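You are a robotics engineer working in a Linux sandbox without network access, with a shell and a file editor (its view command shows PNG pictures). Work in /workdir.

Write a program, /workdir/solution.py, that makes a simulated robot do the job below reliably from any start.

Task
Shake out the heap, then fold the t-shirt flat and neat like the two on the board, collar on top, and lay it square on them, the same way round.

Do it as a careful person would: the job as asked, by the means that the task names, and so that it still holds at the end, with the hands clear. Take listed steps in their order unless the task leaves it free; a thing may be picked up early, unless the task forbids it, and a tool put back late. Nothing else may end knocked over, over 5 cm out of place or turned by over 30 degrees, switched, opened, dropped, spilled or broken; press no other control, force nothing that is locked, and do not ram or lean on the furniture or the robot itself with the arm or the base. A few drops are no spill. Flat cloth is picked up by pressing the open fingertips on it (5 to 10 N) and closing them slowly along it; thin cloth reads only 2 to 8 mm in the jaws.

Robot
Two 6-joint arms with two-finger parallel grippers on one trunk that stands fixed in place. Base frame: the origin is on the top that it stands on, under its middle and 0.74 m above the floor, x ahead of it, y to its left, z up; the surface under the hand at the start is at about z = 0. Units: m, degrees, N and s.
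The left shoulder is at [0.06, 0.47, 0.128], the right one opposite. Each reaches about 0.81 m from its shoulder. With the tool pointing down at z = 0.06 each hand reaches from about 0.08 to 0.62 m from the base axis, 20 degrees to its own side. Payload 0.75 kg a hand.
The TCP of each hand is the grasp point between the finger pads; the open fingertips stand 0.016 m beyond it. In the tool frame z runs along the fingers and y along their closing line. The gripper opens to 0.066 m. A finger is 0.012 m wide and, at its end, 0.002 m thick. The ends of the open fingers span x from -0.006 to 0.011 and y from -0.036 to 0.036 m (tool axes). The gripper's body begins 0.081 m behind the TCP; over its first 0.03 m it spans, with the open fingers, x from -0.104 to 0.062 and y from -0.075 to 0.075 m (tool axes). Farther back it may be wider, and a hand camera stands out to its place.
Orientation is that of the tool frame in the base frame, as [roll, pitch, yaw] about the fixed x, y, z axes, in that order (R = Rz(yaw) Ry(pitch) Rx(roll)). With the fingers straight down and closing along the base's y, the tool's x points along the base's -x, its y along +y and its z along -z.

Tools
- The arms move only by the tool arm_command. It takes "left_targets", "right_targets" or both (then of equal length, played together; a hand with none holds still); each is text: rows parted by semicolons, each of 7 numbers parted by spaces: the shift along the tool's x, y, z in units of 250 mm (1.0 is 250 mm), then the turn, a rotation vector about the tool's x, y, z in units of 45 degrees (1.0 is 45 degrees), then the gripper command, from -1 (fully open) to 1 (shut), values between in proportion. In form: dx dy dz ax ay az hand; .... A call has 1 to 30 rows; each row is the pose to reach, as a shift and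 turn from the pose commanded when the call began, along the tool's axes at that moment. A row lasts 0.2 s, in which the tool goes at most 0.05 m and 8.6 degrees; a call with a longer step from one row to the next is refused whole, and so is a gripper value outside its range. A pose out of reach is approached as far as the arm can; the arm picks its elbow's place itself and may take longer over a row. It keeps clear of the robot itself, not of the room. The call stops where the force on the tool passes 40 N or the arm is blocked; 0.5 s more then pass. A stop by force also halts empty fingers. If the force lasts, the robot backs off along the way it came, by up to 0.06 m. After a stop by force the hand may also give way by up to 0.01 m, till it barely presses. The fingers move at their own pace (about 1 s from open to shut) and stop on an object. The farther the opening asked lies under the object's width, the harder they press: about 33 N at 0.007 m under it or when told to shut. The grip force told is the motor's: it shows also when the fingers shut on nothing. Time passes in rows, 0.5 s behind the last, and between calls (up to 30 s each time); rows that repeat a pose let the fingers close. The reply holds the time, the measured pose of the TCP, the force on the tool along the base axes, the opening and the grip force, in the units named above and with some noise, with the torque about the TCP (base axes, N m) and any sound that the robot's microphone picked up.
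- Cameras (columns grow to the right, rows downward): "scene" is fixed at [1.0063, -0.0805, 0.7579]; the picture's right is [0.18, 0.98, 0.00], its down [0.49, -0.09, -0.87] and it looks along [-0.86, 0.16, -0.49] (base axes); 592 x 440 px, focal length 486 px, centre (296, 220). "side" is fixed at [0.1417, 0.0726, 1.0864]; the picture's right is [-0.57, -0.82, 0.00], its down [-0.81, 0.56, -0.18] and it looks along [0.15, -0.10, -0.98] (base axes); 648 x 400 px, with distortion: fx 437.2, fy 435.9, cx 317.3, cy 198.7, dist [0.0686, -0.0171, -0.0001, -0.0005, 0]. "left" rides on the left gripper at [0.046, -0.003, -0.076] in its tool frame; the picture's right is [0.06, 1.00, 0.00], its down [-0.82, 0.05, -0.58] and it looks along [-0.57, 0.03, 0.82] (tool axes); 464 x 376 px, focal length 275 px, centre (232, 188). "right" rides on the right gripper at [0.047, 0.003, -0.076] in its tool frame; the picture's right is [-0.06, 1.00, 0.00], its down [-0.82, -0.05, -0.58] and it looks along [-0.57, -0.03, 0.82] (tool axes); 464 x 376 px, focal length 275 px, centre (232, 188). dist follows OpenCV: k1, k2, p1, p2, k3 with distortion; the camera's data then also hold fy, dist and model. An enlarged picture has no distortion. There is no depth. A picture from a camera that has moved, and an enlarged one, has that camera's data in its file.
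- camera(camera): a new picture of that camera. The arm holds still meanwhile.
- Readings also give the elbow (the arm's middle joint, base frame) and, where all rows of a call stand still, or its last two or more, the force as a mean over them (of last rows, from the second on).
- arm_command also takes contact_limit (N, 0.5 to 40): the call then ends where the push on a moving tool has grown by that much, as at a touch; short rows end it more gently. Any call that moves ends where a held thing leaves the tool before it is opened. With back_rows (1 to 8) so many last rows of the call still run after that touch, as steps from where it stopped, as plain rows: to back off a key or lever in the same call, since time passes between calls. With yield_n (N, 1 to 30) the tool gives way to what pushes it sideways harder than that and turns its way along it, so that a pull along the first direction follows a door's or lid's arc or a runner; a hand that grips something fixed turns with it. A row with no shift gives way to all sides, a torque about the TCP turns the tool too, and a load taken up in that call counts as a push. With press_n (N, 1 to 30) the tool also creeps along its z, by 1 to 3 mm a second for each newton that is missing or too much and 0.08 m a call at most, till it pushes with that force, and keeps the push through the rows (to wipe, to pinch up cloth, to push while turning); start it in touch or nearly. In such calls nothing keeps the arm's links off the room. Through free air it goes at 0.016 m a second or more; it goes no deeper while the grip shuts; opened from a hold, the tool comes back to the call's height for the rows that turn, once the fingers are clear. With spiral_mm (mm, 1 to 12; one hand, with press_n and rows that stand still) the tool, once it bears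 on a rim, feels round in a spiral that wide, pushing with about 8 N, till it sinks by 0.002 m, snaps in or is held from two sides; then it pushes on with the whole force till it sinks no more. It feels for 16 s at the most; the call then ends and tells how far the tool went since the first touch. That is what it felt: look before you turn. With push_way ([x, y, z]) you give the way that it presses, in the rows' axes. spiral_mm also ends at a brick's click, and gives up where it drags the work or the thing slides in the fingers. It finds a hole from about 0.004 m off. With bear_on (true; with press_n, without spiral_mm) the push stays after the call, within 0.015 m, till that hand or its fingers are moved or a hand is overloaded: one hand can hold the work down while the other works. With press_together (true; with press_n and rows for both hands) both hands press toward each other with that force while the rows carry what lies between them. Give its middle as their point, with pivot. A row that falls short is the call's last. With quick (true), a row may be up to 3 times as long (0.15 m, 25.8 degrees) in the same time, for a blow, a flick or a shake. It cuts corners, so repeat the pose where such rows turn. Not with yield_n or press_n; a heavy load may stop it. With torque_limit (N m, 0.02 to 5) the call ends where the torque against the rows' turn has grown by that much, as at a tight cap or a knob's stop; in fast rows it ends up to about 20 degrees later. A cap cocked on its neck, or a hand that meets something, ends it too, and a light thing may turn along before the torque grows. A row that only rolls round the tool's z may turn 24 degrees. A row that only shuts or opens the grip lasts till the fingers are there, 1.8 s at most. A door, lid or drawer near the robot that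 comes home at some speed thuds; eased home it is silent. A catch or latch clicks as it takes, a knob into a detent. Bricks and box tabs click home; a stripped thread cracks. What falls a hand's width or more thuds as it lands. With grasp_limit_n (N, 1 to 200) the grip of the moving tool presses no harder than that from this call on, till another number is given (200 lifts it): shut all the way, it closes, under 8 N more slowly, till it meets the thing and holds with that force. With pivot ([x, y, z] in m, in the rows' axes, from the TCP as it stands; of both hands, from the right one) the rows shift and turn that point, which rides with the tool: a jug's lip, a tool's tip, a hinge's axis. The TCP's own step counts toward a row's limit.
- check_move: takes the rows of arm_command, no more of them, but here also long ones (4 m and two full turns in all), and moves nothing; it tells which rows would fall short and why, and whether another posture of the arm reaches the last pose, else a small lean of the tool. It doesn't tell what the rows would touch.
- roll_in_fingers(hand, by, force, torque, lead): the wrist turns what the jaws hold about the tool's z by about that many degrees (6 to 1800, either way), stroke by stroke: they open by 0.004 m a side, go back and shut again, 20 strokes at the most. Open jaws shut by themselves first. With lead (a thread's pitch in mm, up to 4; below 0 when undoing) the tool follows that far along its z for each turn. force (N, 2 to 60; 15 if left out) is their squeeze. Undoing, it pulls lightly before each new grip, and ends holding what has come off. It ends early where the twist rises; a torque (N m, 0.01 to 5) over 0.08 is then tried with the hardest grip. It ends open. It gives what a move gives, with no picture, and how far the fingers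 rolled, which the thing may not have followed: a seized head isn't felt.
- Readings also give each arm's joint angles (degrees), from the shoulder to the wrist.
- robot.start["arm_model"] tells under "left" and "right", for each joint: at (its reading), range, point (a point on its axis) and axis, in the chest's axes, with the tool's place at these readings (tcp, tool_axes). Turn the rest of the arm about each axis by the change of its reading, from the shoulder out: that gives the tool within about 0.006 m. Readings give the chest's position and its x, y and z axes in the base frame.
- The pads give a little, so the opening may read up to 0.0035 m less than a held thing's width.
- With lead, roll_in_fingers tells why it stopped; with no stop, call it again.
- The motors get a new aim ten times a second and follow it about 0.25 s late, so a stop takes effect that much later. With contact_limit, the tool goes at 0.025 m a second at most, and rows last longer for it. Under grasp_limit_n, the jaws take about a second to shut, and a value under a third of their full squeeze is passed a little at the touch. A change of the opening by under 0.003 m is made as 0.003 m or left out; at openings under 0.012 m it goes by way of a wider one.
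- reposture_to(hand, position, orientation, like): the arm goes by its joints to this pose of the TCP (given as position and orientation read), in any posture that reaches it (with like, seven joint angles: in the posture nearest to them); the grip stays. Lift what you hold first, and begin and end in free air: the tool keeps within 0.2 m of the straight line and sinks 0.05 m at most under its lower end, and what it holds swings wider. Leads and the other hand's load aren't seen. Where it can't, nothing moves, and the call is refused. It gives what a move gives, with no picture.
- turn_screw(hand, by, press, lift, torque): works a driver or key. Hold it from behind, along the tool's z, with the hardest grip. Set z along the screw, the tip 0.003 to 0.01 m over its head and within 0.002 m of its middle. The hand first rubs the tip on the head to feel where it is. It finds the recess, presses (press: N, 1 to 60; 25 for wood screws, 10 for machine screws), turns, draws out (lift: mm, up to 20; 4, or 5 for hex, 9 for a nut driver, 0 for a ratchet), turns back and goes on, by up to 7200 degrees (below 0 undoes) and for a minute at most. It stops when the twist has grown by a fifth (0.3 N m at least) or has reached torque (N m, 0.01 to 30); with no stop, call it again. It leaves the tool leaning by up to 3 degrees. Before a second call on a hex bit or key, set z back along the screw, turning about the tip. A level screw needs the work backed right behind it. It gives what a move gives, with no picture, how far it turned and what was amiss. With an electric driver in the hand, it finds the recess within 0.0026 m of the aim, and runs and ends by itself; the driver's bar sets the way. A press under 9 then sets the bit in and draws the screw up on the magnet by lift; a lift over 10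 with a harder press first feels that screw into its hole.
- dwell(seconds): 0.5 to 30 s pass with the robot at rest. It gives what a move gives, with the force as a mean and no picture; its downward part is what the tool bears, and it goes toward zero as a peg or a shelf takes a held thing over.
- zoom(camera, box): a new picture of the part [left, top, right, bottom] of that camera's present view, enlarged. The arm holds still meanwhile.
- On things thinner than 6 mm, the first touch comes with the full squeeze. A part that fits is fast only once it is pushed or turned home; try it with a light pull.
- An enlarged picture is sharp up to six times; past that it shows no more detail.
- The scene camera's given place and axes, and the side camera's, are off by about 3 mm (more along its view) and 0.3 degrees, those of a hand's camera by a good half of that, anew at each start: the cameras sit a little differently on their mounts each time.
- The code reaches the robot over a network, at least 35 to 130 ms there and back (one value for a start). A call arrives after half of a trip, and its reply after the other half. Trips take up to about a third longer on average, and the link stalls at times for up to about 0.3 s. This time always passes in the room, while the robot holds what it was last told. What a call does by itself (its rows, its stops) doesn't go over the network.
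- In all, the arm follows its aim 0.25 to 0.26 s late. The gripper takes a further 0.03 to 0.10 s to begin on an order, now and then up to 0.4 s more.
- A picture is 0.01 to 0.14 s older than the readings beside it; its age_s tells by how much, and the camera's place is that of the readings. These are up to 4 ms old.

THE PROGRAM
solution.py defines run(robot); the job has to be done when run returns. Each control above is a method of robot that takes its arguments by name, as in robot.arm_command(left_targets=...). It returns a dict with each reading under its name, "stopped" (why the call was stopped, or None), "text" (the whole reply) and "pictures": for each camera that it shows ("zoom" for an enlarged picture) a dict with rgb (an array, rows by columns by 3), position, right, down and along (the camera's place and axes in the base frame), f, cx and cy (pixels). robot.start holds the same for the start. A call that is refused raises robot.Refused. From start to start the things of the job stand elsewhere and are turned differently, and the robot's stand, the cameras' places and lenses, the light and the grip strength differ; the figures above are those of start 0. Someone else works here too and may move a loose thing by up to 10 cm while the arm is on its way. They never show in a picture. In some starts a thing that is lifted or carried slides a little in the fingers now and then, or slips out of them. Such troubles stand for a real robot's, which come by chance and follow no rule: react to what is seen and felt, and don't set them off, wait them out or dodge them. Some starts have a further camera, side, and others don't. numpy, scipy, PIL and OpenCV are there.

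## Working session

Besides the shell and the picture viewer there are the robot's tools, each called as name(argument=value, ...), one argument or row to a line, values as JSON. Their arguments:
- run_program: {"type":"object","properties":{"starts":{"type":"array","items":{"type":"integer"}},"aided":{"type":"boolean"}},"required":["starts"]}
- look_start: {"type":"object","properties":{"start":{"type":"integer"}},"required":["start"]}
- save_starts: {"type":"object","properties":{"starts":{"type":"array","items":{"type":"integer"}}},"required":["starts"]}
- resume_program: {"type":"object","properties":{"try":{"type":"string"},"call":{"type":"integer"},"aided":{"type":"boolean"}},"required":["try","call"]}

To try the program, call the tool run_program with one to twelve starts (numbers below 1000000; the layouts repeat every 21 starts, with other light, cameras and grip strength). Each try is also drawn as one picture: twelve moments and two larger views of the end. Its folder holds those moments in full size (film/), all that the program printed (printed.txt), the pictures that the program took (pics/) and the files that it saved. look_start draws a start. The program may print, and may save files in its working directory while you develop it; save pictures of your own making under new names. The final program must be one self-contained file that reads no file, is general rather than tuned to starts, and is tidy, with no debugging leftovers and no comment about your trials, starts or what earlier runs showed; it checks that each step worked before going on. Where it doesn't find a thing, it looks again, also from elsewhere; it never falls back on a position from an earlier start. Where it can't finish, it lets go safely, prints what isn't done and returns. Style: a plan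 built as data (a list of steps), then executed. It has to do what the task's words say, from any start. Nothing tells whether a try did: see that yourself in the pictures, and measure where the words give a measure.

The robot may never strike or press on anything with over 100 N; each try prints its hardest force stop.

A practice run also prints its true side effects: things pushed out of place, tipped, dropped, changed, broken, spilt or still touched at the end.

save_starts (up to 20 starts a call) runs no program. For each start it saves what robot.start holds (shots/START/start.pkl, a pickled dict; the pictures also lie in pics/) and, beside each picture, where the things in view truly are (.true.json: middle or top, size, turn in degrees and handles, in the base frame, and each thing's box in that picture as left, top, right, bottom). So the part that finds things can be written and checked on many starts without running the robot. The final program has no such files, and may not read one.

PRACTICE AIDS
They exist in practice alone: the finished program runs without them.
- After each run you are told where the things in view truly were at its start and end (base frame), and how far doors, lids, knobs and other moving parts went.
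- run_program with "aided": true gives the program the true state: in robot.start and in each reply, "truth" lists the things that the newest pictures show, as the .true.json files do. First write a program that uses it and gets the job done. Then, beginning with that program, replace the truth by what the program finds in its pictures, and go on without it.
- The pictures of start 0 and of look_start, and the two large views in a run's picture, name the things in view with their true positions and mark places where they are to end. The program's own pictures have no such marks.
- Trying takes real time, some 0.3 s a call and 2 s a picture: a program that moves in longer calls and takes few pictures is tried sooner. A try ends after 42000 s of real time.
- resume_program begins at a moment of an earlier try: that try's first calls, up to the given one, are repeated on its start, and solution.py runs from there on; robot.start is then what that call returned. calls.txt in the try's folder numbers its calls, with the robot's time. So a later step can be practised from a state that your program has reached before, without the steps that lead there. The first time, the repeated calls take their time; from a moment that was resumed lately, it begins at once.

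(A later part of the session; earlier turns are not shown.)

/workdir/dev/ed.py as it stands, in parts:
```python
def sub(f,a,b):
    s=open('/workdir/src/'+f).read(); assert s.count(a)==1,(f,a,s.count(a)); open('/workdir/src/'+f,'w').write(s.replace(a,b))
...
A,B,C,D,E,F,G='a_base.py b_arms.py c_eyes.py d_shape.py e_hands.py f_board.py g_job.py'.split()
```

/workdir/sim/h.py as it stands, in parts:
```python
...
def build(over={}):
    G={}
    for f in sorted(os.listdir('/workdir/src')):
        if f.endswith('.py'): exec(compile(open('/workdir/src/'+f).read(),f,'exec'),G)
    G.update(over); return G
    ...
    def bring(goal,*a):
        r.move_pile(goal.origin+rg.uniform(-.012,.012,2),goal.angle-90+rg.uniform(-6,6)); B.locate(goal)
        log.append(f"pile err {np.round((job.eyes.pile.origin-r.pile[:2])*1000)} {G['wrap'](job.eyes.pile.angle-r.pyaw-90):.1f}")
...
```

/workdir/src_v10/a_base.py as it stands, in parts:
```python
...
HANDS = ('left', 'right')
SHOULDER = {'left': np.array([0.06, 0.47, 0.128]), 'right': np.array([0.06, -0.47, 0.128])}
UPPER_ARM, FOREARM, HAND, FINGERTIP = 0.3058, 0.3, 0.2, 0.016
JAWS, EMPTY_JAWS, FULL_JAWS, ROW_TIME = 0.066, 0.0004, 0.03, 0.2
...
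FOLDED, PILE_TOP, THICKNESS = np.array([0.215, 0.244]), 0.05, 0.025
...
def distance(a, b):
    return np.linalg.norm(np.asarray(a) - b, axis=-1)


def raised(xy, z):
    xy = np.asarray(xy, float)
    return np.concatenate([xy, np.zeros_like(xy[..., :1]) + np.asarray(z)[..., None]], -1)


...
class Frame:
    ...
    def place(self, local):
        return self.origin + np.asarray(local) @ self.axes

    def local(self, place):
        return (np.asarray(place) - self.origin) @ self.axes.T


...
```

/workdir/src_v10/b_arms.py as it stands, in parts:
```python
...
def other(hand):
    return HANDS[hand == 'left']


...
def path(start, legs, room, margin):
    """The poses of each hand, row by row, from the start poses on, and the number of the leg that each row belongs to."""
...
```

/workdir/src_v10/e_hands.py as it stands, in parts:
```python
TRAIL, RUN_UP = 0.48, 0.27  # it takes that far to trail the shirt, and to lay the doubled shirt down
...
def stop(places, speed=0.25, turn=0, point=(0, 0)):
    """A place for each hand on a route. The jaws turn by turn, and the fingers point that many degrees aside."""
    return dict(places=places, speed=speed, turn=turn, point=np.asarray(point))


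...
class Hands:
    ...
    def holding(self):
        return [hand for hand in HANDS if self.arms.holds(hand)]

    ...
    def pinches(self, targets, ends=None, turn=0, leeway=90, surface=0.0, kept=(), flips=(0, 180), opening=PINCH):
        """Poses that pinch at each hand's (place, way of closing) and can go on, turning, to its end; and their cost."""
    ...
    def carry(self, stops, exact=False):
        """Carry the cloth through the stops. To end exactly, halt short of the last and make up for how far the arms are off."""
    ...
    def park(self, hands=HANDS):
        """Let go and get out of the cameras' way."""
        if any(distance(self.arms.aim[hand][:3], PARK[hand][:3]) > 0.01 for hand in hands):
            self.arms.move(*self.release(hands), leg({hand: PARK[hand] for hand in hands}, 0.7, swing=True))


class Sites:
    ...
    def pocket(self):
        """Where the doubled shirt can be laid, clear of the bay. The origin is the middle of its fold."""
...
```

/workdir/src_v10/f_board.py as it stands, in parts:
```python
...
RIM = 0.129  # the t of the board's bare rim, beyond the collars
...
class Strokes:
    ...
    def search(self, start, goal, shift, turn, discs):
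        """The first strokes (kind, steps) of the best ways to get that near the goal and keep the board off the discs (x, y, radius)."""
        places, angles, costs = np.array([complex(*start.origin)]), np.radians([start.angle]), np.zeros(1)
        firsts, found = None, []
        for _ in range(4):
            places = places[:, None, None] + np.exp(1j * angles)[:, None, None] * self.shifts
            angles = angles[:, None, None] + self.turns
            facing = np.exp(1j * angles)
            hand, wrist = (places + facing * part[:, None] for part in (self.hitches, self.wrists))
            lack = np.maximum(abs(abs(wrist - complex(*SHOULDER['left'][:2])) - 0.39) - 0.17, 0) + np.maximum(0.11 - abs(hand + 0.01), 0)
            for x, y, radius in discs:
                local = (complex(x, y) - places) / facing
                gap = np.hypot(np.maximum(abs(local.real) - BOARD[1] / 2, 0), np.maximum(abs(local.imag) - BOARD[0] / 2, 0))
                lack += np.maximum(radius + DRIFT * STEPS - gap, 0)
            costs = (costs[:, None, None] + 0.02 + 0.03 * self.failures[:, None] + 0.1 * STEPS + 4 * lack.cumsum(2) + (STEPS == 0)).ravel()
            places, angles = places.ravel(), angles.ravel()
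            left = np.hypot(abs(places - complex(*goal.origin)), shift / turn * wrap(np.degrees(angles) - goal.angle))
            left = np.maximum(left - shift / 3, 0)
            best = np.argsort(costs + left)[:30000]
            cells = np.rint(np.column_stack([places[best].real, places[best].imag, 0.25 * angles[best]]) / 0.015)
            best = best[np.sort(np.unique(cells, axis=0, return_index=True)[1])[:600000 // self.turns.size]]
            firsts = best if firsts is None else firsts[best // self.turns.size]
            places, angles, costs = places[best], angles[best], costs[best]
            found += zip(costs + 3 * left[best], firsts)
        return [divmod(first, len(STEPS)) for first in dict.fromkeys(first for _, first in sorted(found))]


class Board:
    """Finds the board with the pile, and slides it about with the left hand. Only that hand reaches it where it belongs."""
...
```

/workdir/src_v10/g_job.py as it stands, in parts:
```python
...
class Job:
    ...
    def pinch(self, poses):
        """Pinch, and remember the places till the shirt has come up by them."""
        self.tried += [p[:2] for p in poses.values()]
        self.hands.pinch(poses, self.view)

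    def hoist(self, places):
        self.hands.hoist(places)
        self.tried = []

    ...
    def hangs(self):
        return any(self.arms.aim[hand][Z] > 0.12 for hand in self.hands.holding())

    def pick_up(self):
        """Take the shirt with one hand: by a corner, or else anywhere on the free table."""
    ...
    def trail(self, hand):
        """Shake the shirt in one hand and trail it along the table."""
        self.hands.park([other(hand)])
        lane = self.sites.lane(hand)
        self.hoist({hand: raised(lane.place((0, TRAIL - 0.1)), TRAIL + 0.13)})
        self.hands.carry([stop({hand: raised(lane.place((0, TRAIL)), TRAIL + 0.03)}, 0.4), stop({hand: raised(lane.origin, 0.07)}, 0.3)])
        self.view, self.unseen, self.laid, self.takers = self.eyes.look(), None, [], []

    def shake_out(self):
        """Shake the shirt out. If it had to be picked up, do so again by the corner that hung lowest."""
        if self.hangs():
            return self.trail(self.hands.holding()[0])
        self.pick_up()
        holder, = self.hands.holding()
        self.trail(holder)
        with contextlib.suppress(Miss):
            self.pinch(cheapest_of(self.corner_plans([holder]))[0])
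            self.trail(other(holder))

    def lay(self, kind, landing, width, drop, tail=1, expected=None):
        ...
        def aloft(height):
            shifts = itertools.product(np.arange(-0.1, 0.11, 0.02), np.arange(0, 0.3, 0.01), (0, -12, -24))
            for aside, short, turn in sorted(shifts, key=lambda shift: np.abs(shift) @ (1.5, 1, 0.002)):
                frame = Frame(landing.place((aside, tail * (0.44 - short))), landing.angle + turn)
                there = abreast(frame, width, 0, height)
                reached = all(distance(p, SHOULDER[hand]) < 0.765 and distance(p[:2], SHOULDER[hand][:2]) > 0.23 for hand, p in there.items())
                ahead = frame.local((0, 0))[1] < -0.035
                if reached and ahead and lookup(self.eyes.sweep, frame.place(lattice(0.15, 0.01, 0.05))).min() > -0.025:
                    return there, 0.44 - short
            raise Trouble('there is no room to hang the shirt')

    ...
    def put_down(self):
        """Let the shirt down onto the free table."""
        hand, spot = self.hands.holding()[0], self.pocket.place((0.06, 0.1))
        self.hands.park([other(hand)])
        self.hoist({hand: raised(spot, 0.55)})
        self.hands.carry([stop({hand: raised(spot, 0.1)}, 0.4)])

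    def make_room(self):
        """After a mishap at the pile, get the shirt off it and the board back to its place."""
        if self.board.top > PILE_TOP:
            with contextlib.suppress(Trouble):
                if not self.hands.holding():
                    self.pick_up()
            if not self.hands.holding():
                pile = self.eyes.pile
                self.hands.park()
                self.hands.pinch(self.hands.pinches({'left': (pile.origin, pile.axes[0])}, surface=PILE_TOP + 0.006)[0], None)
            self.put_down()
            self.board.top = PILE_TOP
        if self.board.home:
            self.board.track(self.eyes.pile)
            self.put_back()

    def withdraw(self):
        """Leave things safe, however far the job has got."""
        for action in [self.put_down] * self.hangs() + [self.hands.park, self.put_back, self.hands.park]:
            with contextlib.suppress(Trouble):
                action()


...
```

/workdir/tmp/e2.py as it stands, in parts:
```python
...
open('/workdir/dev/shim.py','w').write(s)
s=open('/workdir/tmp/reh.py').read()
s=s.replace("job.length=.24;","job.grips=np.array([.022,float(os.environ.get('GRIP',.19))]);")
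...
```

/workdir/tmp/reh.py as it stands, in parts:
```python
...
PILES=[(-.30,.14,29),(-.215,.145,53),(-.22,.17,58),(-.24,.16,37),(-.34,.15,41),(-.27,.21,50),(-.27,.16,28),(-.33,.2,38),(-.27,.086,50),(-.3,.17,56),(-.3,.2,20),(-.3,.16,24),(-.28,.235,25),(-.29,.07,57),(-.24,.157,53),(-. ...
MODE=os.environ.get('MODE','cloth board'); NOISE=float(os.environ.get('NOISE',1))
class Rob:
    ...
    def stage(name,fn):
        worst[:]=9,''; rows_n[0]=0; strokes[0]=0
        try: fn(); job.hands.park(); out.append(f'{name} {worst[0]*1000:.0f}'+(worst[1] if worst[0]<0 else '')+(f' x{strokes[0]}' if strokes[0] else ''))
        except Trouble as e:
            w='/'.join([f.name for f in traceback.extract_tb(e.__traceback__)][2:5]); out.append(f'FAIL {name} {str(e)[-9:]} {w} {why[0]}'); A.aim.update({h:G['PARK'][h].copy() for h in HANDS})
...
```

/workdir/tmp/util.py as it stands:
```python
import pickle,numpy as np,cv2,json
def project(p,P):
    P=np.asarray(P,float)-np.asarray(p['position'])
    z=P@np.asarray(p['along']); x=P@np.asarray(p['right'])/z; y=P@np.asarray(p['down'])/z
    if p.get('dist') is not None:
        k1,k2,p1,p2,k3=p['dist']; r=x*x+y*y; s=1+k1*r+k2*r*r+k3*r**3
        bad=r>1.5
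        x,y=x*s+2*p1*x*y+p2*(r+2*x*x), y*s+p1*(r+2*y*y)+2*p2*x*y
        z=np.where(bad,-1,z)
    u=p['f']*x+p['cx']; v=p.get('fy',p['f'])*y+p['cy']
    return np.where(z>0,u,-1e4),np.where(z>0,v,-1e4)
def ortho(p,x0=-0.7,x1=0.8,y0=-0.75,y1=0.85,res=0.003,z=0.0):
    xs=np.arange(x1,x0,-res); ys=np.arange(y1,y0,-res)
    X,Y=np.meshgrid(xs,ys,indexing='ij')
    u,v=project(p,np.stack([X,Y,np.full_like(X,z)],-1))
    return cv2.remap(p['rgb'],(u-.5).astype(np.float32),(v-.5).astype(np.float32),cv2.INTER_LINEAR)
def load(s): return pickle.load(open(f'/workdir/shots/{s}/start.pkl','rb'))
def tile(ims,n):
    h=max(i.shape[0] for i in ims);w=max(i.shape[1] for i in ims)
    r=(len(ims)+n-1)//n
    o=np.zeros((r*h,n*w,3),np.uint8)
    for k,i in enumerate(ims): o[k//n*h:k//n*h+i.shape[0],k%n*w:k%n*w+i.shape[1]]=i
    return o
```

```bash
cd /workdir; awk '/== put the board back t=633/{f=1} f{print} /PILE n=467/{exit}' runs/028_start149/log.txt | grep -E "RIM|STROKE|PILE|TROUBLE|press.*|aim=" | grep -vE "^\[" | cut -c1-130 | head -70
```

```text
  STROKE (-0.04,0.13) 165x7 -> [-0.088, 0.176] 9.3
     l aim=[0.19, 0.223, 0.152] [-7.0, 22.0, 108.0] got=[0.192, 0.225, 0.153] [-8.0, 22.0, 108.0]
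     l aim=[0.15, 0.223, 0.057] [-7.0, 22.0, 108.0] got=[0.151, 0.228, 0.058] [-7.0, 22.0, 108.0]
  RIM n=393 shift=[-0.01, -0.02] tip=[0.005, 0.036] z=0.058 f=[0.005, 0.173],0.0 f=[0.005, 0.179],-1.0 s=[-0.022, 0.174],2.0
     l aim=[0.114, 0.228, 0.06] [-7.0, 22.0, 108.0] got=[0.115, 0.23, 0.056] [-8.0, 22.0, 108.0]
     l aim=[0.114, 0.228, 0.06] [-7.0, 22.0, 108.0] got=[0.115, 0.23, 0.053] [-7.0, 22.0, 108.0]
     l aim=[0.115, 0.23, 0.053] [-7.0, 22.0, 108.0] got=[0.115, 0.229, 0.053] [-7.0, 22.0, 108.0]
     l aim=[0.115, 0.229, 0.075] [-7.0, 22.0, 108.0] got=[0.112, 0.234, 0.064] [-8.0, 22.0, 108.0]
     l aim=[0.122, 0.228, 0.06] [-7.0, 22.0, 108.0] got=[0.118, 0.229, 0.057] [-7.0, 22.0, 108.0]
     l aim=[0.122, 0.228, 0.06] [-7.0, 22.0, 108.0] got=[0.119, 0.228, 0.051] [-7.0, 22.0, 107.0]
     l aim=[0.119, 0.228, 0.051] [-7.0, 22.0, 107.0] got=[0.119, 0.228, 0.051] [-7.0, 22.0, 107.0]
     l aim=[0.119, 0.228, 0.075] [-7.0, 22.0, 107.0] got=[0.116, 0.233, 0.066] [-8.0, 22.0, 108.0]
     l aim=[0.13, 0.228, 0.06] [-7.0, 22.0, 108.0] got=[0.128, 0.229, 0.056] [-8.0, 22.0, 108.0]
     l aim=[0.13, 0.228, 0.06] [-7.0, 22.0, 108.0] got=[0.132, 0.227, 0.034] [-7.0, 21.0, 109.0]
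     l aim=[0.132, 0.227, 0.034] [-7.0, 21.0, 109.0] got=[0.132, 0.227, 0.012] [-7.0, 21.0, 109.0]
     l aim=[0.132, 0.227, 0.012] [-7.0, 21.0, 109.0] got=[0.132, 0.227, 0.002] [-7.0, 22.0, 109.0]
     l aim=[0.132, 0.227, 0.002] [-7.0, 22.0, 109.0] got=[0.132, 0.227, 0.002] [-7.0, 22.0, 109.0]
  RIM n=407 shift=[-0.007, -0.013] tip=[0.003, 0.01] z=0.002 f=[0.004, 0.178],-1.0 f=[0.003, 0.172],0.0 s=[-0.022, 0.174],2.0
     l aim=[0.132, 0.227, 0.075] [-7.0, 22.0, 109.0] got=[0.128, 0.231, 0.066] [-8.0, 22.0, 108.0]
     l aim=[0.12, 0.228, 0.06] [-7.0, 22.0, 108.0] got=[0.121, 0.229, 0.059] [-7.0, 22.0, 108.0]
     l aim=[0.12, 0.228, 0.06] [-7.0, 22.0, 108.0] got=[0.12, 0.228, 0.048] [-7.0, 22.0, 108.0]
     l aim=[0.12, 0.228, 0.048] [-7.0, 22.0, 108.0] got=[0.12, 0.228, 0.048] [-7.0, 22.0, 108.0]
     l aim=[0.12, 0.228, 0.075] [-7.0, 22.0, 108.0] got=[0.116, 0.233, 0.066] [-8.0, 22.0, 108.0]
  TROUBLE the fingers do not come down on the rim w:1620/put_back:1508/bring:1183/hitch_on:1139
  STROKE (0.09,0.13) 30x4 -> [0.044, 0.191] 8.9
     l aim=[0.191, 0.088, 0.152] [-5.0, 23.0, 102.0] got=[0.188, 0.095, 0.145] [-6.0, 22.0, 102.0]
     l aim=[0.15, 0.088, 0.057] [-5.0, 23.0, 102.0] got=[0.151, 0.088, 0.056] [-5.0, 22.0, 101.0]
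  RIM n=416 shift=[-0.01, -0.016] tip=[0.01, 0.032] z=0.056 f=[0.002, 0.172],0.0 f=[0.002, 0.178],0.0 s=[-0.022, 0.174],2.0
     l aim=[0.119, 0.097, 0.06] [-5.0, 23.0, 102.0] got=[0.12, 0.098, 0.049] [-6.0, 23.0, 101.0]
     l aim=[0.119, 0.097, 0.06] [-5.0, 23.0, 102.0] got=[0.12, 0.097, 0.047] [-5.0, 23.0, 101.0]
     l aim=[0.12, 0.097, 0.047] [-5.0, 23.0, 101.0] got=[0.12, 0.096, 0.047] [-4.0, 23.0, 101.0]
     l aim=[0.12, 0.096, 0.075] [-4.0, 23.0, 101.0] got=[0.118, 0.103, 0.058] [-7.0, 23.0, 102.0]
     l aim=[0.127, 0.097, 0.06] [-5.0, 23.0, 102.0] got=[0.123, 0.099, 0.056] [-5.0, 23.0, 102.0]
     l aim=[0.127, 0.097, 0.06] [-5.0, 23.0, 102.0] got=[0.127, 0.098, 0.033] [-5.0, 22.0, 102.0]
     l aim=[0.127, 0.098, 0.033] [-5.0, 22.0, 102.0] got=[0.127, 0.099, 0.012] [-5.0, 22.0, 102.0]
     l aim=[0.127, 0.099, 0.012] [-5.0, 22.0, 102.0] got=[0.127, 0.099, 0.006] [-5.0, 23.0, 102.0]
     l aim=[0.127, 0.099, 0.006] [-5.0, 23.0, 102.0] got=[0.127, 0.099, 0.006] [-5.0, 23.0, 102.0]
  RIM n=426 shift=[-0.008, -0.024] tip=[-0.003, 0.015] z=0.006 f=[-0.001, 0.173],0.0 f=[0.0, 0.179],-1.0 s=[-0.023, 0.174],2.0
     l aim=[0.127, 0.099, 0.075] [-5.0, 23.0, 102.0] got=[0.124, 0.104, 0.062] [-7.0, 23.0, 103.0]
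     l aim=[0.115, 0.097, 0.06] [-5.0, 23.0, 102.0] got=[0.114, 0.098, 0.056] [-5.0, 22.0, 102.0]
     l aim=[0.115, 0.097, 0.06] [-5.0, 23.0, 102.0] got=[0.114, 0.096, 0.049] [-4.0, 22.0, 101.0]
     l aim=[0.114, 0.096, 0.049] [-4.0, 22.0, 101.0] got=[0.114, 0.096, 0.049] [-4.0, 22.0, 101.0]
     l aim=[0.114, 0.096, 0.075] [-4.0, 22.0, 101.0] got=[0.113, 0.101, 0.06] [-6.0, 23.0, 102.0]
     l aim=[0.123, 0.097, 0.06] [-5.0, 23.0, 102.0] got=[0.121, 0.098, 0.056] [-5.0, 22.0, 102.0]
     l aim=[0.123, 0.097, 0.06] [-5.0, 23.0, 102.0] got=[0.122, 0.098, 0.028] [-5.0, 22.0, 102.0]
     l aim=[0.122, 0.098, 0.028] [-5.0, 22.0, 102.0] got=[0.123, 0.098, 0.008] [-5.0, 23.0, 102.0]
     l aim=[0.123, 0.098, 0.008] [-5.0, 23.0, 102.0] got=[0.123, 0.098, 0.008] [-5.0, 23.0, 102.0]
  RIM n=436 shift=[-0.008, -0.022] tip=[-0.003, 0.009] z=0.008 f=[-0.005, 0.174],0.0 f=[-0.002, 0.181],0.0 s=[-0.023, 0.174],2.0
     l aim=[0.177, 0.136, 0.008] [-5.0, 23.0, 102.0] got=[0.157, 0.125, 0.002] [-4.0, 24.0, 100.0]
     l aim=[0.31, 0.52, 0.258] [-1.0, 5.0, 20.0] got=[0.312, 0.527, 0.249] [-1.0, 5.0, 21.0]
     r aim=[0.27, -0.48, 0.288] [0.0, 0.0, 0.0] got=[0.271, -0.48, 0.285] [-1.0, -0.0, 0.0]
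     l aim=[0.31, 0.52, 0.28] [0.0, 0.0, 0.0] got=[0.312, 0.528, 0.274] [0.0, 0.0, 1.0]
     r aim=[0.27, -0.48, 0.28] [0.0, 0.0, 0.0] got=[0.271, -0.48, 0.277] [-1.0, -0.0, 0.0]
  PILE n=441 [-0.005, 0.183] 0.1
  STROKE (-0.09,0.13) 180x2 -> [-0.031, 0.176] 2.8
     l aim=[0.179, 0.274, 0.175] [-6.0, 18.0, 89.0] got=[0.194, 0.282, 0.17] [-6.0, 16.0, 92.0]
     l aim=[0.179, 0.274, 0.152] [-7.0, 22.0, 109.0] got=[0.193, 0.281, 0.148] [-8.0, 20.0, 112.0]
     l aim=[0.138, 0.274, 0.057] [-7.0, 22.0, 109.0] got=[0.154, 0.281, 0.052] [-8.0, 20.0, 112.0]
  RIM n=445 shift=[-0.002, -0.012] tip=[-0.006, 0.043] z=0.052 f=[-0.002, 0.181],0.0 f=[-0.005, 0.175],0.0 s=[-0.022, 0.174],2.0
     l aim=[0.096, 0.268, 0.06] [-7.0, 22.0, 109.0] got=[0.111, 0.276, 0.053] [-9.0, 20.0, 112.0]
     l aim=[0.096, 0.268, 0.06] [-7.0, 22.0, 109.0] got=[0.111, 0.275, 0.049] [-8.0, 20.0, 113.0]
     l aim=[0.111, 0.275, 0.049] [-8.0, 20.0, 113.0] got=[0.111, 0.275, 0.049] [-8.0, 20.0, 112.0]
     l aim=[0.111, 0.275, 0.075] [-8.0, 20.0, 112.0] got=[0.109, 0.28, 0.067] [-10.0, 20.0, 113.0]
     l aim=[0.104, 0.268, 0.06] [-7.0, 22.0, 109.0] got=[0.105, 0.27, 0.057] [-8.0, 21.0, 110.0]
     l aim=[0.104, 0.268, 0.06] [-7.0, 22.0, 109.0] got=[0.104, 0.268, 0.052] [-8.0, 22.0, 109.0]
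     l aim=[0.104, 0.268, 0.052] [-8.0, 22.0, 109.0] got=[0.104, 0.268, 0.052] [-8.0, 22.0, 109.0]
     l aim=[0.104, 0.268, 0.075] [-8.0, 22.0, 109.0] got=[0.101, 0.276, 0.068] [-9.0, 22.0, 109.0]
     l aim=[0.112, 0.268, 0.06] [-7.0, 22.0, 109.0] got=[0.111, 0.27, 0.058] [-8.0, 21.0, 110.0]
     l aim=[0.112, 0.268, 0.06] [-7.0, 22.0, 109.0] got=[0.112, 0.268, 0.047] [-7.0, 21.0, 110.0]
     l aim=[0.112, 0.268, 0.047] [-7.0, 21.0, 110.0] got=[0.112, 0.268, 0.047] [-7.0, 21.0, 109.0]
```

```bash
cd /workdir; cat tmp/reh.py | cut -c1-220
```

```text
"""rehearse all motions of fold stage without cloth"""
import sys,pickle,time,traceback,os; os.environ['OPENBLAS_NUM_THREADS']='1'; sys.path[:0]=['/workdir/sim']
from h import build
import numpy as np
PILES=[(-.30,.14,29),(-.215,.145,53),(-.22,.17,58),(-.24,.16,37),(-.34,.15,41),(-.27,.21,50),(-.27,.16,28),(-.33,.2,38),(-.27,.086,50),(-.3,.17,56),(-.3,.2,20),(-.3,.16,24),(-.28,.235,25),(-.29,.07,57),(-.24,.157,53),(-.
MODE=os.environ.get('MODE','cloth board'); NOISE=float(os.environ.get('NOISE',1))
class Rob:
    def __init__(s,n): s.start=pickle.load(open(f"/workdir/shots/{n}/start.pkl",'rb'))
    def camera(s,camera): return s.start
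def one(n):
    G=build(eval(os.environ.get('OVER','{}'))); out=[]; globals().update({k:G[k] for k in('Frame','HANDS','Trouble')})
    job=G['Job'](Rob(n)); A=job.arms; job.hands.park=lambda *a:0; job.survey(); del job.hands.park; S=job.sites; worst=[9,'']; room0=A.room; rows_n=[0]
    def send(rows,options):
        allr={h:rows.get(h,np.tile(A.aim[h],(len(next(iter(rows.values()))),1))) for h in HANDS}; rows_n[0]+=len(allr['left'])+1.5
        for nm,g in [(h,G['clearance'](h,rows[h],A.room)) for h in rows]+[('gap',G['gap_between'](allr))]:
            if g.min()<worst[0]: p=allr.get(nm,allr['left'])[g.argmin()]; worst[:]=g.min(),f"{nm[0]}:{[f.name for f in traceback.extract_stack()[-4:-2]]}{p[:3].round(2)}{p[3:6].round().astype(int)}".replace("'",'')
        for h,p in rows.items(): A.aim[h]=p[-1].copy()
        return True
    A.send=send; A.measured=lambda h:A.aim[h]; A.holds=lambda h:A.aim[h][6]==0; job.eyes.has_moved=lambda *a:False; job.eyes.look=lambda *a:type('V',(),{'cloth':0})
    job.view=None; ch=job.hands.cheapest; why=['']
    def ch2(o,*a):
        try: return ch(o,*a)
        except Trouble:
            why[0]=' '.join(f"{h[0]}{p[0,:3].round(2)} {G['clearance'](h,p,A.room).max()*1000:.0f}/{G['clearance'](h,p,[]).max()*1000:.0f} r{abs(p[:,5]).min():.0f}" for h,(p,c) in o.items()); raise
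    job.hands.cheapest=ch2
    rg=np.random.RandomState(n); x,y,a=PILES[n%21]; B=job.board; strokes=[0]
    def locate(e,m=0): job.eyes.note_pile(Frame(e.origin+rg.normal(0,.005,2)*NOISE,e.angle+rg.normal(0,2)*NOISE)); strokes[0]+=1; job.hands.park()
    B.locate=locate; B.press=lambda spot:A.move(G['leg']({'left':spot},.08),strictly=True); B.rim_place=lambda h,z:job.eyes.pile.place(h); B.find=lambda:job.eyes.note_pile(Frame((x,y),a)); job.inspect=B.portrait=lambda:0
    class Sh(Frame):
        def __init__(s,f,up=True):
            super().__init__(f.origin+rg.normal(0,.008,2)*NOISE,f.angle+rg.normal(0,3)*NOISE); s.face_up=up
            s.marks=s.place([(u,t) for u in np.arange(-.06,.061,.004) for t in (.115,.121,.127)]+[(u,t) for u in (-.01,0,.01) for t in np.arange(.033,.1,.004)])
        def side_grips(s,side,inboard,*a): return s.place((G['SIDE_GRIPS']+[(0,0),(-inboard,.3*inboard)])*(side,1))
    G['borders']=lambda v,f,axis,l:np.array([[-.168]*len(l),[.168]*len(l)] if axis==0 else [[-.24]*len(l),[.21]*len(l)])
    G['span_hem']=lambda *a:True
    def stage(name,fn):
        worst[:]=9,''; rows_n[0]=0; strokes[0]=0
        try: fn(); job.hands.park(); out.append(f'{name} {worst[0]*1000:.0f}'+(worst[1] if worst[0]<0 else '')+(f' x{strokes[0]}' if strokes[0] else ''))
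        except Trouble as e:
            w='/'.join([f.name for f in traceback.extract_tb(e.__traceback__)][2:5]); out.append(f'FAIL {name} {str(e)[-9:]} {w} {why[0]}'); A.aim.update({h:G['PARK'][h].copy() for h in HANDS})
    f=job.berth; hem=Frame(job.runway.place((0,.226)),job.runway.angle)
    def side(f,up):
        job.shirt=Sh(f,up); ok=[]
        for sd,ib in [(a,b) for a in (-1,1) for b in (0,.04,.08)]:
            try: job.laid=[]; ok.append(job.by_side(sd,ib))
            except Trouble: pass
        if not ok: raise Trouble('no side')
        c,poses,how=min(ok,key=lambda p:p[0]); out.append(f'{len(ok)}{how[0][0]}{how[2]:.3f}'); job.hands.pinch(poses,None); job.lay(*how)
    def hemlay():
        F=S.landing(.42); T=G['Tip']; e=((.2,0),(0,.2)); tips=[T(F.place((s,.23)),-F.axes[1],.5,e) for s in(-.15,.15)]
        c,poses,how=job.by_corners(tips,0); job.hands.pinch(poses,None); job.lay(*how)
    def blindlay(w):
        F=S.landing(.43); T=G['Tip']; e=((.1,0),(0,.1)); tips=[T(F.place((s,.2)),-F.axes[1],.5,e) for s in(-.15,.12)]; G['span_hem']=lambda *a:False
        c,poses,how=job.by_corners(tips,0); G['span_hem']=lambda *a:True; job.hands.pinch(poses,None); job.lay('blind',None,w,.39 if w>.42 else .49)
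    def mid(f):
        job.laid=['hem']; job.view=type('V',(),{'marks':np.ones(700)}); job.shirt=Sh(f); job.find_shirt=lambda:0; job.fold_across()
    job.hands.park()
    if 'lays' in MODE:
        stage('b43',lambda:blindlay(.43)); stage('b35',lambda:blindlay(.35)); stage('H',hemlay); stage('Hup',lambda:side(hem,True)); stage('Hdn',lambda:side(hem,False)); stage('Bup',lambda:side(f,True)); stage('Bdn',lamb
    job.grips=np.array([.022,float(os.environ.get('GRIP',.19))]); job.measure_piece=lambda:0; job.piece=job.pocket
    if 'cloth' in MODE: stage('X',lambda:mid(f))
    job.view=type('V',(),{'cloth':G['painted'](job.pocket.place([(-.168,0),(.168,0),(.168,.08),(.212,.055),(.265,.155),(.05,.24),(-.265,.155)]))})
    if 'board' in MODE: stage('fetch',job.fetch)
    else: B.home=Frame((x,y),a); job.eyes.note_pile(Frame(G['BAY'].origin+rg.uniform(-.014,.014,2)*NOISE,G['BAY'].angle+rg.uniform(-8,8)*NOISE))
    if 'cloth' in MODE: stage('Z',lambda:(job.fold_sides(),A.move(*job.hands.release(['left']),G['leg']({'left':G['LOOKOUT']},.5,swing=True)),out.append(str((A.aim['left']-G['LOOKOUT']).round()[3:6]))))
    if 'board' in MODE: B.top=.075; stage('back',job.put_back); out.append(f'{(job.eyes.pile.origin-B.home.origin).round(3)} {job.eyes.pile.angle-B.home.angle:.0f}')
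    return f'{n} '+' | '.join(out)
if __name__=='__main__':
    from multiprocessing import Pool
    with Pool(2) as p: print('\n'.join(p.map(one,[int(a) for a in sys.argv[1:]] or range(21),1)))
```

```bash
cd /workdir; cat > tmp/fs.py <<'E'
import glob,re,sys,numpy as np
for f in sorted(sum((glob.glob(f'/workdir/runs/{r}_start*/log.txt') for r in sys.argv[1:]),[])):
    o=[];n=0;tr=0
    for l in open(f):
        if l.startswith('  RIM'):
            F=[(eval(a),float(b)) for a,b in re.findall(r' f=(\[.*?\]),(\S+)',l)]; S=re.findall(r' s=(\[.*?\]),(\S+)',l)
            if F and S:
                s=np.array(eval(S[0][0])); a=np.radians(float(S[0][1])); R=np.array([[np.sin(a),-np.cos(a)],[np.cos(a),np.sin(a)]])
                o.append((R@(np.mean([p for p,_ in F],0)-s)*1000).round().astype(int).tolist())
            n+=1
        if 'STROKE' in l and ',0.13)' in l: tr+=1
    if o: print(f.split('/')[3][1:].replace('_start','/'),o[0],o[-1],'rimlooks',n,'strokes',tr,end=' ; ')
E
python tmp/fs.py 026 027 028
```

```text
26/105 [-1, 1] [-1, -3] rimlooks 6 strokes 3 ; 26/108 [0, -2] [0, -3] rimlooks 8 strokes 4 ; 26/109 [-2, 2] [-2, -6] rimlooks 9 strokes 5 ; 26/111 [-1, 0] [0, 0] rimlooks 6 strokes 3 ; 26/112 [0, 0] [1, -1] rimlooks 6 strokes 3 ; 26/113 [0, 2] [0, 0] rimlooks 10 strokes 5 ; 26/115 [0, 1] [1, 2] rimlooks 4 strokes 2 ; 26/116 [-2, 2] [-1, -6] rimlooks 8 strokes 4 ; 26/118 [-1, 0] [0, -8] rimlooks 16 strokes 7 ; 26/119 [-3, 17] [-2, -1] rimlooks 8 strokes 4 ; 26/122 [0, 2] [0, 1] rimlooks 8 strokes 4 ; 27/126 [-2, 2] [-2, -8] rimlooks 8 strokes 4 ; 27/129 [1, -1] [1, -4] rimlooks 8 strokes 4 ; 27/131 [0, 0] [1, -2] rimlooks 6 strokes 3 ; 27/132 [0, 0] [-1, -1] rimlooks 4 strokes 2 ; 27/140 [-3, 18] [0, 0] rimlooks 10 strokes 4 ; 27/144 [1, -1] [0, -4] rimlooks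 8 strokes 4 ; 27/145 [-1, 3] [2, -10] rimlooks 10 strokes 5 ; 28/148 [-3, 13] [-3, -4] rimlooks 6 strokes 3 ; 28/149 [-1, 27] [-2, 11] rimlooks 97 strokes 47 ; 28/151 [-1, 1] [-2, -6] rimlooks 6 strokes 3 ; 28/152 [1, 0] [1, -2] rimlooks 6 strokes 3 ; 28/156 [2, 0] [0, 0] rimlooks 8 strokes 4 ; 28/159 [0, 0] [0, 0] rimlooks 6 strokes 3 ; 28/160 [1, 0] [-1, -1] rimlooks 11 strokes 5 ; 28/166 [0, 0] [3, -7] rimlooks 8 strokes 4 ; 28/167 [0, -1] [0, 0] rimlooks 8 strokes 4 ; 
```

```bash
cd /workdir; cat sim/h.py | head -30; grep -n "^PILES" tmp/reh.py | cut -c1-700; nproc; cat dev/ed.py
```

```text
"""stand-in harness: python h.py FIRST LAST flat|heap|strip start:seed ... [K=V ...]"""
import sys,os,time,traceback,pickle
os.environ['OPENBLAS_NUM_THREADS']='1'
sys.path[:0]=['/workdir/sim','/workdir/tmp']
import numpy as np,cv2
cv2.setNumThreads(1)
from fake import Fake
from util import tile
def build(over={}):
    G={}
    for f in sorted(os.listdir('/workdir/src')):
        if f.endswith('.py'): exec(compile(open('/workdir/src/'+f).read(),f,'exec'),G)
    G.update(over); return G
def play(start,seed,state,first,last,over={},cl={},film=False):
    G=build(over); par=dict(bend=.008,comp=.12,shear=1.); par.update(cl)
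    r=Fake(start,seed,None,film=film,**par); job=G['Job'](r); ims=[]; log=[]
    def snap(tag,c=(.13,.1),w=.8):
        a=r.top(c,w,over.get('PX',200)).copy(); cv2.putText(a,f'{start}:{seed} {tag} {r.t:.0f}',(2,11),0,.38,(255,255,0),1); ims.append(a)
    req=G['require']
    def soft(c,m):
        if not c and sys._getframe(1).f_code.co_name in('measure_piece','inspect') and not over.get('STRICT'): log.append('!'+m)
        else: req(c,m)
    G['require']=soft
    co=G['cheapest_of']
    def co2(plan,choices,*m):
        why=[]
        def p2(*c):
            try: o=plan(*c); why.append(round(float(o[0]),1)); return o
            except G['Trouble'] as e: why.append(str(e)[-14:]); raise
        try: return co(p2,choices,*m)
5:PILES=[(-.30,.14,29),(-.215,.145,53),(-.22,.17,58),(-.24,.16,37),(-.34,.15,41),(-.27,.21,50),(-.27,.16,28),(-.33,.2,38),(-.27,.086,50),(-.3,.17,56),(-.3,.2,20),(-.3,.16,24),(-.28,.235,25),(-.29,.07,57),(-.24,.157,53),(-.2,.1,50),(-.27,.22,73),(-.34,.19,55),(-.255,.23,48),(-.33,.17,48),(-.31,.22,18)]
2
def sub(f,a,b):
    s=open('/workdir/src/'+f).read(); assert s.count(a)==1,(f,a,s.count(a)); open('/workdir/src/'+f,'w').write(s.replace(a,b))
def cut(f,a,b,new):
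    s=open('/workdir/src/'+f).read(); i=s.index(a); j=s.index(b,i) if b else len(s); open('/workdir/src/'+f,'w').write(s[:i]+new+s[j:])
A,B,C,D,E,F,G='a_base.py b_arms.py c_eyes.py d_shape.py e_hands.py f_board.py g_job.py'.split()
```

```bash
cd /workdir; awk '/== shake out/{c++} c==1{print}' runs/028_start165/log.txt | grep -vE "TRUTH|^     [lr] p=|TEXT" | cut -c1-200 | head -40; grep -E "TROUBLE|SITES" runs/028_start165/log.txt | sort | uniq -c | cut -c1-250
```

```text
== shake out the heap t=1 n=3
[4 t=1.0 w=5 cpu=0.95] camera search/look/sight camera=side
[5 t=1.0 w=6 cpu=0.07] camera search/look/sight camera=scene
  CHOICE pick_up [(-0.3, 'plan:right,o'), (-0.3, 'plan:right,q'), (-0.1, 'plan:right,o'), (-0.1, 'plan:right,o')] []
[6 t=5.0 w=16 cpu=0.24] arm_command pinch/pinch/play right_targets=8 quick=True
     r aim=[-0.126, -0.176, 0.039] [0.0, 0.0, 21.0] got=[-0.122, -0.174, 0.036] [-1.0, 1.0, 20.0]
[7 t=5.0 w=19 cpu=0.00] camera has_moved/look/sight camera=side
[8 t=5.0 w=23 cpu=0.07] camera has_moved/look/sight camera=scene
[9 t=8.3 w=97 cpu=0.15] arm_command pinch/pinch/play right_targets=7 press_n=7
     r aim=[-0.129, -0.177, 0.01] [0.0, 0.0, 21.0] got=[-0.124, -0.173, 0.003] [-0.0, 1.0, 20.0]
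[10 t=12.8 w=183 cpu=0.22] arm_command hoist/hoist/play right_targets=17 quick=True
     r aim=[0.234, 0.049, 0.61] [96.0, 0.0, -30.0] got=[0.232, 0.049, 0.595] [94.0, 0.0, -31.0]
[11 t=12.8 w=185 cpu=0.00] camera hoist/<lambda>/snap camera=scene
[12 t=16.2 w=254 cpu=0.04] arm_command trail/carry/play right_targets=13 quick=True
     r aim=[-0.01, -0.243, 0.07] [0.0, 0.0, 5.0] got=[-0.01, -0.24, 0.071] [0.0, 0.0, 5.0]
[13 t=16.2 w=258 cpu=0.00] camera trail/look/sight camera=side
[14 t=16.2 w=263 cpu=0.06] camera trail/look/sight camera=scene
  CHOICE shake_out [(-1.1, 'by_corners:(<<run_path>.Tip object at 0x7f51449639b0>, None),0'), (-0.8, 'by_corners:(<<run_path>.Tip object at 0x7f5144415370>, None),0'), (-0.2, 'by_corners:(<<run_path>.
[15 t=18.7 w=311 cpu=0.19] arm_command pinch/pinch/play left_targets=7 quick=True
     l aim=[0.245, 0.174, 0.189] [0.0, 0.0, 84.0] got=[0.242, 0.179, 0.184] [-1.0, -1.0, 83.0]
[16 t=20.1 w=341 cpu=0.00] arm_command pinch/pinch/play left_targets=4 quick=True
     l aim=[0.231, 0.03, 0.039] [0.0, 0.0, 117.0] got=[0.233, 0.03, 0.041] [-0.0, -1.0, 117.0]
[17 t=26.9 w=501 cpu=0.01] arm_command pinch/pinch/play left_targets=7 press_n=7
     l aim=[0.228, 0.03, 0.01] [0.0, 0.0, 117.0] got=[0.234, 0.029, 0.005] [0.0, -1.0, 117.0]
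[18 t=29.8 w=572 cpu=0.02] arm_command trail/park/play right_targets=9 quick=True
     r aim=[0.27, -0.48, 0.28] [0.0, 0.0, 0.0] got=[0.267, -0.478, 0.274] [-1.0, 0.0, 0.0]
[19 t=33.9 w=643 cpu=0.22] arm_command hoist/hoist/play left_targets=16 quick=True
     l aim=[0.471, 0.028, 0.61] [108.0, 0.0, 139.0] got=[0.476, 0.023, 0.591] [106.0, -0.0, 139.0]
[20 t=33.9 w=645 cpu=0.00] camera hoist/<lambda>/snap camera=scene
  TROUBLE there is no room for the hands shake_out:1291/trail:1279/w:1620/carry:784/route:775/cheapest:734
[21 t=33.9 w=648 cpu=0.02] camera _run_module_as_main/_run_code/snap camera=scene
      1   SITES [0.055, 0.057] 21 [0.225, 0.137] -55 [0.225, 0.182] -24
     25   TROUBLE there is no room for the hands shake_out:1285/trail:1279/w:1620/carry:784/route:775/cheapest:734
      1   TROUBLE there is no room for the hands shake_out:1291/trail:1279/w:1620/carry:784/route:775/cheapest:734
```

```bash
cd /workdir; cat > tmp/e1.py <<'E'
from ed import *
sub(G,'''        self.hands.park([other(hand)])
        lane = self.sites.lane(hand)
        self.hoist({hand: raised(lane.place((0, TRAIL - 0.1)), TRAIL + 0.13)})
        self.hands.carry([stop({hand: raised(lane.place((0, TRAIL)), TRAIL + 0.03)}, 0.4), stop({hand: raised(lane.origin, 0.07)}, 0.3)])
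''','''        def aloft(t, z):
            places = raised(lane.place(np.outer(np.linspace(t, 0, 40), (0, 1))), z)
            return {hand: places[np.argmax(distance(places, SHOULDER[hand]) < REACH)]}

        self.hands.park([other(hand)])
        lane = self.sites.lane(hand)
        self.hoist(aloft(TRAIL - 0.1, TRAIL + 0.13))
        self.hands.carry([stop(aloft(TRAIL, TRAIL + 0.03), 0.4), stop({hand: raised(lane.origin, 0.07)}, 0.3)])
''')
sub(G,"distance(p, SHOULDER[hand]) < 0.765 and","distance(p, SHOULDER[hand]) < REACH and")
sub(A,"UPPER_ARM, FOREARM, HAND, FINGERTIP = 0.3058, 0.3, 0.2, 0.016","UPPER_ARM, FOREARM, HAND, FINGERTIP, REACH = 0.3058, 0.3, 0.2, 0.016, 0.765")
E
cp src/g_job.py /tmp/g_old.py
python - <<'E'
s=open('/workdir/tmp/reh.py').read()
s=s.replace("    if 'lays' in MODE:\n","""    def trail(h,down=False):
        ok=np.argwhere(S.access[h]>.02); P=G['GRID'][tuple(ok[rg.randint(len(ok))])]
        try: poses,_=job.hands.pinches({h:(P,G['heading'](rg.uniform(0,360)))})
        except Trouble: return
        job.hands.pinch(poses,None); job.put_down() if down else job.trail(h)
    if 'trail' in MODE:
        out.append(' '.join(f"{np.linalg.norm(np.r_[S.lane(h).place((0,t)),z]-G['SHOULDER'][h]):.3f}" for h in HANDS for t,z in((.38,.61),(.48,.51))))
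        for h in HANDS*3: stage(h[0],lambda:trail(h))
        for h in HANDS: stage('d'+h[0],lambda:trail(h,True))
    if 'lays' in MODE:
""",1)
open('/workdir/tmp/reh.py','w').write(s)
E
time MODE=trail python tmp/reh.py | cut -c1-330
```

```text
0 0.640 0.635 0.695 0.703 | l 17 | r 19 | l 29 | r 31 | l 29 | r 24 | dl 23 | dr 0
1 0.599 0.584 0.696 0.705 | l 11 | r 21 | l 11 | r 15 | l 17 | r 19 | dl 9000 | dr 12
2 0.675 0.679 0.688 0.694 | l 17 | r 15 | l 19 | r 17 | l 16 | r 19 | dl 0 | dr 11
3 0.702 0.712 0.696 0.704 | l 24 | r 24 | l 28 | r 20 | l 17 | r 26 | dl 9 | dr 1
4 0.620 0.608 0.710 0.721 | l 36 | r 5 | l 7 | r 1 | l 2 | r 18 | dl -39l:[hoist, move][-0.14 -0.11  0.24][ 38  -8 -13] | dr 4
5 0.599 0.583 0.725 0.741 | l -0l:[pinch, move][ 0.08 -0.17  0.15][ 26  -8 -16] | r -0r:[pinch, move][-0.13 -0.02  0.15][16  9 29] | l 17 | r 9000 | l 9 | r 13 | dl 34 | dr 20
6 0.724 0.739 0.693 0.700 | l 15 | r 24 | l 27 | r 24 | l 27 | r 21 | dl 25 | dr 11
7 0.681 0.684 0.718 0.732 | l 11 | r 24 | l -44l:[hoist, move][-0.13 -0.09  0.28][ 48 -24 -14] | r 8 | l 7 | r 5 | dl 14 | dr 17
8 0.621 0.608 0.707 0.718 | l 17 | r 7 | l 21 | r 24 | l 36 | r 24 | dl 14 | dr 6
9 0.608 0.594 0.703 0.714 | l 18 | r 18 | l 24 | r 26 | l 21 | r 9 | dl 24 | dr 14
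10 0.608 0.595 0.729 0.746 | l 11 | r 19 | l 19 | r 6 | l 22 | r 18 | dl 24 | dr 12
11 0.610 0.596 0.720 0.736 | l 22 | r 23 | FAIL l the hands trail/trail/hoist l[-0.19 -0.18  0.16] -8/-8 r8 | r 21 | l 26 | r 7 | dl 9 | dr 18
12 0.658 0.658 0.728 0.746 | l 18 | r 26 | l 11 | FAIL r the hands trail/trail/hoist r[-0.07  0.02  0.38] -9/-9 r1 | l 25 | r 13 | dl 23 | dr 22
13 0.623 0.612 0.703 0.713 | l 10 | r -0r:[pinch, move][ 0.53 -0.06  0.01][15 33 64] | l 18 | r 27 | l 17 | r 27 | dl 32 | dr 9
14 0.687 0.696 0.690 0.697 | l 27 | r 15 | l 18 | r 25 | l 1 | r 17 | dl 20 | dr 1
15 0.670 0.673 0.676 0.680 | l 27 | r 25 | l 3 | r 25 | l 16 | r 25 | dl -0l:[pinch, move][ 0.54 -0.04  0.15][42 19 20] | dr 3
16 0.663 0.654 0.704 0.715 | l 24 | r 21 | l 27 | r 26 | l -1l:[pinch, move][-0.25  0.02  0.01][ -9  16 -60] | r 1 | dl 8 | dr -44r:[hoist, move][-0.12  0.09  0.29][ 58  17 -12]
17 0.596 0.577 0.729 0.746 | l 12 | r 9000 | l 10 | r -1r:[pinch, move][ 0.38 -0.    0.04][ -3   9 109] | l -60l:[hoist, move][-0.13 -0.06  0.3 ][ 60 -10 -11] | r 19 | dl -0l:[pinch, move][ 0.51 -0.04  0.15][35 10 13] | dr 18
18 0.676 0.668 0.736 0.755 | l 24 | r -40r:[hoist, move][-0.12  0.05  0.34][  42  -20 -101] | l 11 | r 27 | l 24 | r 6 | dl -0l:[pinch, move][-0.12  0.1   0.15][ 7 17 66] | dr 9000
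19 0.605 0.589 0.727 0.744 | l 15 | r 22 | l 9 | r 9000 | l -1l:[pinch, move][-0.56  0.51  0.15][ 21 -18 -39] | r 27 | dl 12 | dr 11
20 0.639 0.630 0.722 0.737 | l 33 | r 13 | l 24 | r 11 | l 25 | r 24 | dl 9 | dr 9000
real	0m21.069s
user	0m38.896s
sys	0m0.767s
```

```bash
cd /workdir; PYTHONPATH=dev python tmp/e1.py; cat > tmp/e2.py <<'E'
from ed import *
sub(G,'''        if self.hangs():
            return self.trail(self.hands.holding()[0])
        self.pick_up()
''','''        if self.hangs():
            with contextlib.suppress(Trouble):
                return self.trail(self.hands.holding()[0])
        self.put_down()
        self.pick_up()
''')
sub(G,'''        """Let the shirt down onto the free table."""
        hand, spot = self.hands.holding()[0], self.pocket.place((0.06, 0.1))
        self.hands.park([other(hand)])
        self.hoist({hand: raised(spot, 0.55)})
        self.hands.carry([stop({hand: raised(spot, 0.1)}, 0.4)])
''','''        """If the shirt hangs from a hand, let it down onto the free table."""
        if self.hangs():
            self.take_aside()

    def take_aside(self):
        hand, spot = self.hands.holding()[0], self.pocket.place((0.06, 0.1))
        self.hands.park([other(hand)])
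        self.hoist({hand: raised(spot, 0.55)})
        self.hands.carry([stop({hand: raised(spot, 0.1)}, 0.4)])
''')
sub(G,'''            self.put_down()
            self.board.top = PILE_TOP''','''            self.take_aside()
            self.board.top = PILE_TOP''')
sub(G,"for action in [self.put_down] * self.hangs() + [self.hands.park, self.put_back, self.hands.park]:","for action in self.put_down, self.hands.park, self.put_back, self.hands.park:")
E
PYTHONPATH=dev python tmp/e2.py; sed -i 's/job.put_down() if down/job.take_aside() if down/' tmp/reh.py
cat > tmp/mc.py <<'E'
"""planner-only Monte Carlo of Board.bring by the rim: python mc.py [odd]"""
import sys,os,time; os.environ['OPENBLAS_NUM_THREADS']='1'; sys.path[:0]=['/workdir/sim']
from h import build
import numpy as np
exec([l for l in open('/workdir/tmp/reh.py') if l.startswith('PILES')][0])
ODD='odd' in sys.argv; FETCH='fetch' in sys.argv
def one(n):
    G=build(eval(os.environ.get('OVER','{}'))); F=G['Frame']; rg=np.random.RandomState(n); x,y,a=PILES[n%21]; home=F((x,y),a)
    E=type('E',(),{})(); B=G['Board'](None,E,None); B.top=.05 if FETCH else .075; cnt=[0]; worst=[9]; t0=time.process_time()
    def gap(f):
        o=[]
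        for X,Y,r in [(0,0,.05),(.06,.47,.115)]:
            l=abs(f.local((X,Y)))-G['BOARD']/2; o.append(np.linalg.norm(np.maximum(l,0))-r)
        return min(o)
    while True:
        E.pile=F(home.origin+rg.normal(0,.015,2),a+rg.choice([-40,-30,30])) if ODD else home if FETCH else F(G['BAY'].origin+rg.uniform(-.013,.013,2),-5+rg.uniform(-7,7))
        if gap(E.pile)>0 or FETCH: break
    B.hitch_on=B.stroke=lambda *a:0
    def track(f):
        d=f.origin-E.pile.origin; L=np.linalg.norm(d); cnt[0]+=1
        E.pile=F(f.origin+d*rg.normal(0,.05)+rg.normal(0,.003+.02*L,2),f.angle+rg.normal(0,1+12*L)); worst[0]=min(worst[0],gap(E.pile))
    B.track=track; ok=''
    try: B.bring(G['BAY'],.018,8) if FETCH else B.bring(home,.027,20)
    except G['Trouble'] as e: ok='F' if 'get to' in str(e) else 'N'
    return cnt[0],ok,worst[0],(time.process_time()-t0)/max(cnt[0],1)
if __name__=='__main__':
    from multiprocessing import Pool
    with Pool(2) as p: R=p.map(one,range(int(os.environ.get('N',42))),1)
    print(' '.join(f'{c}{ok}' for c,ok,*_ in R)); print('mean',np.mean([r[0] for r in R]).round(2),'fails',sum(bool(r[1]) for r in R),'hits>5mm',sum(r[2]<-.005 for r in R),'cpu',np.mean([r[3] for r in R]).round(2))
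E
time python tmp/mc.py; N=21 python tmp/mc.py odd
```

```text
4 6 6 4 4 5 4 3 5 4 2 3 2 6 6 7 6 5 3 4 2 3 5 6 4 4 4 3 3 7 4 2 3 3 6 5 7 7 4 3 4 2
mean 4.29 fails 0 hits>5mm 0 cpu 0.26
2 2 2 2 2 2 2 3 3 2 2 2 2 2 2 2 2 2 2 2 3
mean 2.14 fails 0 hits>5mm 0 cpu 0.24
real	0m25.055s
user	0m45.832s
sys	0m2.574s
```

```bash
cd /workdir; python - <<'E'
s=open('/workdir/tmp/mc.py').read()
s=s.replace("    B.hitch_on=","    if 'pen' in sys.argv: B.by_rim.failures+=np.repeat([2,2,0,0,2] if n%2 else rg.randint(0,4,5),24)\n    B.hitch_on=")
open('/workdir/tmp/mc.py','w').write(s)
E
N=21 python tmp/mc.py odd pen
cat > tmp/e3.py <<'E'
from ed import *
sub(F,"found += zip(costs + 3 * left[best], firsts)","found += zip(costs + 3 * left[best] + 0.3 * (left[best] > shift / 2), firsts)")
E
PYTHONPATH=dev python tmp/e3.py; N=21 python tmp/mc.py odd pen; python tmp/mc.py;  python tmp/mc.py pen; N=21 python tmp/mc.py fetch
```

```text
4 4 7 9 2 9F 2 9F 4 4 9F 3 2 2 2 7 3 3 3 2 9F
mean 4.71 fails 4 hits>5mm 0 cpu 0.25
4 4 2 9 2 7 2 4 4 2 3 2 2 2 3 4 3 4 3 7 9F
mean 3.9 fails 1 hits>5mm 0 cpu 0.26
4 6 6 4 4 5 4 3 5 4 2 3 2 6 6 7 6 5 3 4 2 3 5 5 4 4 4 3 3 7 4 2 3 3 6 5 6 7 4 3 4 2
mean 4.24 fails 0 hits>5mm 0 cpu 0.27
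4 9F 9F 6 4 9F 2 5 6 9F 3 3 6 9F 6 9F 7 9F 9F 5 4 5 9F 9F 3 6 5 9F 9F 6N 4 4 3 3 9F 9F 6 9F 3 7 5 2
mean 6.14 fails 16 hits>5mm 0 cpu 0.28
3 4 6 3 3 4 3 3 5 4 3 3 3 5 4 4 6 4 3 3 3
mean 3.76 fails 0 hits>5mm 0 cpu 0.25
```

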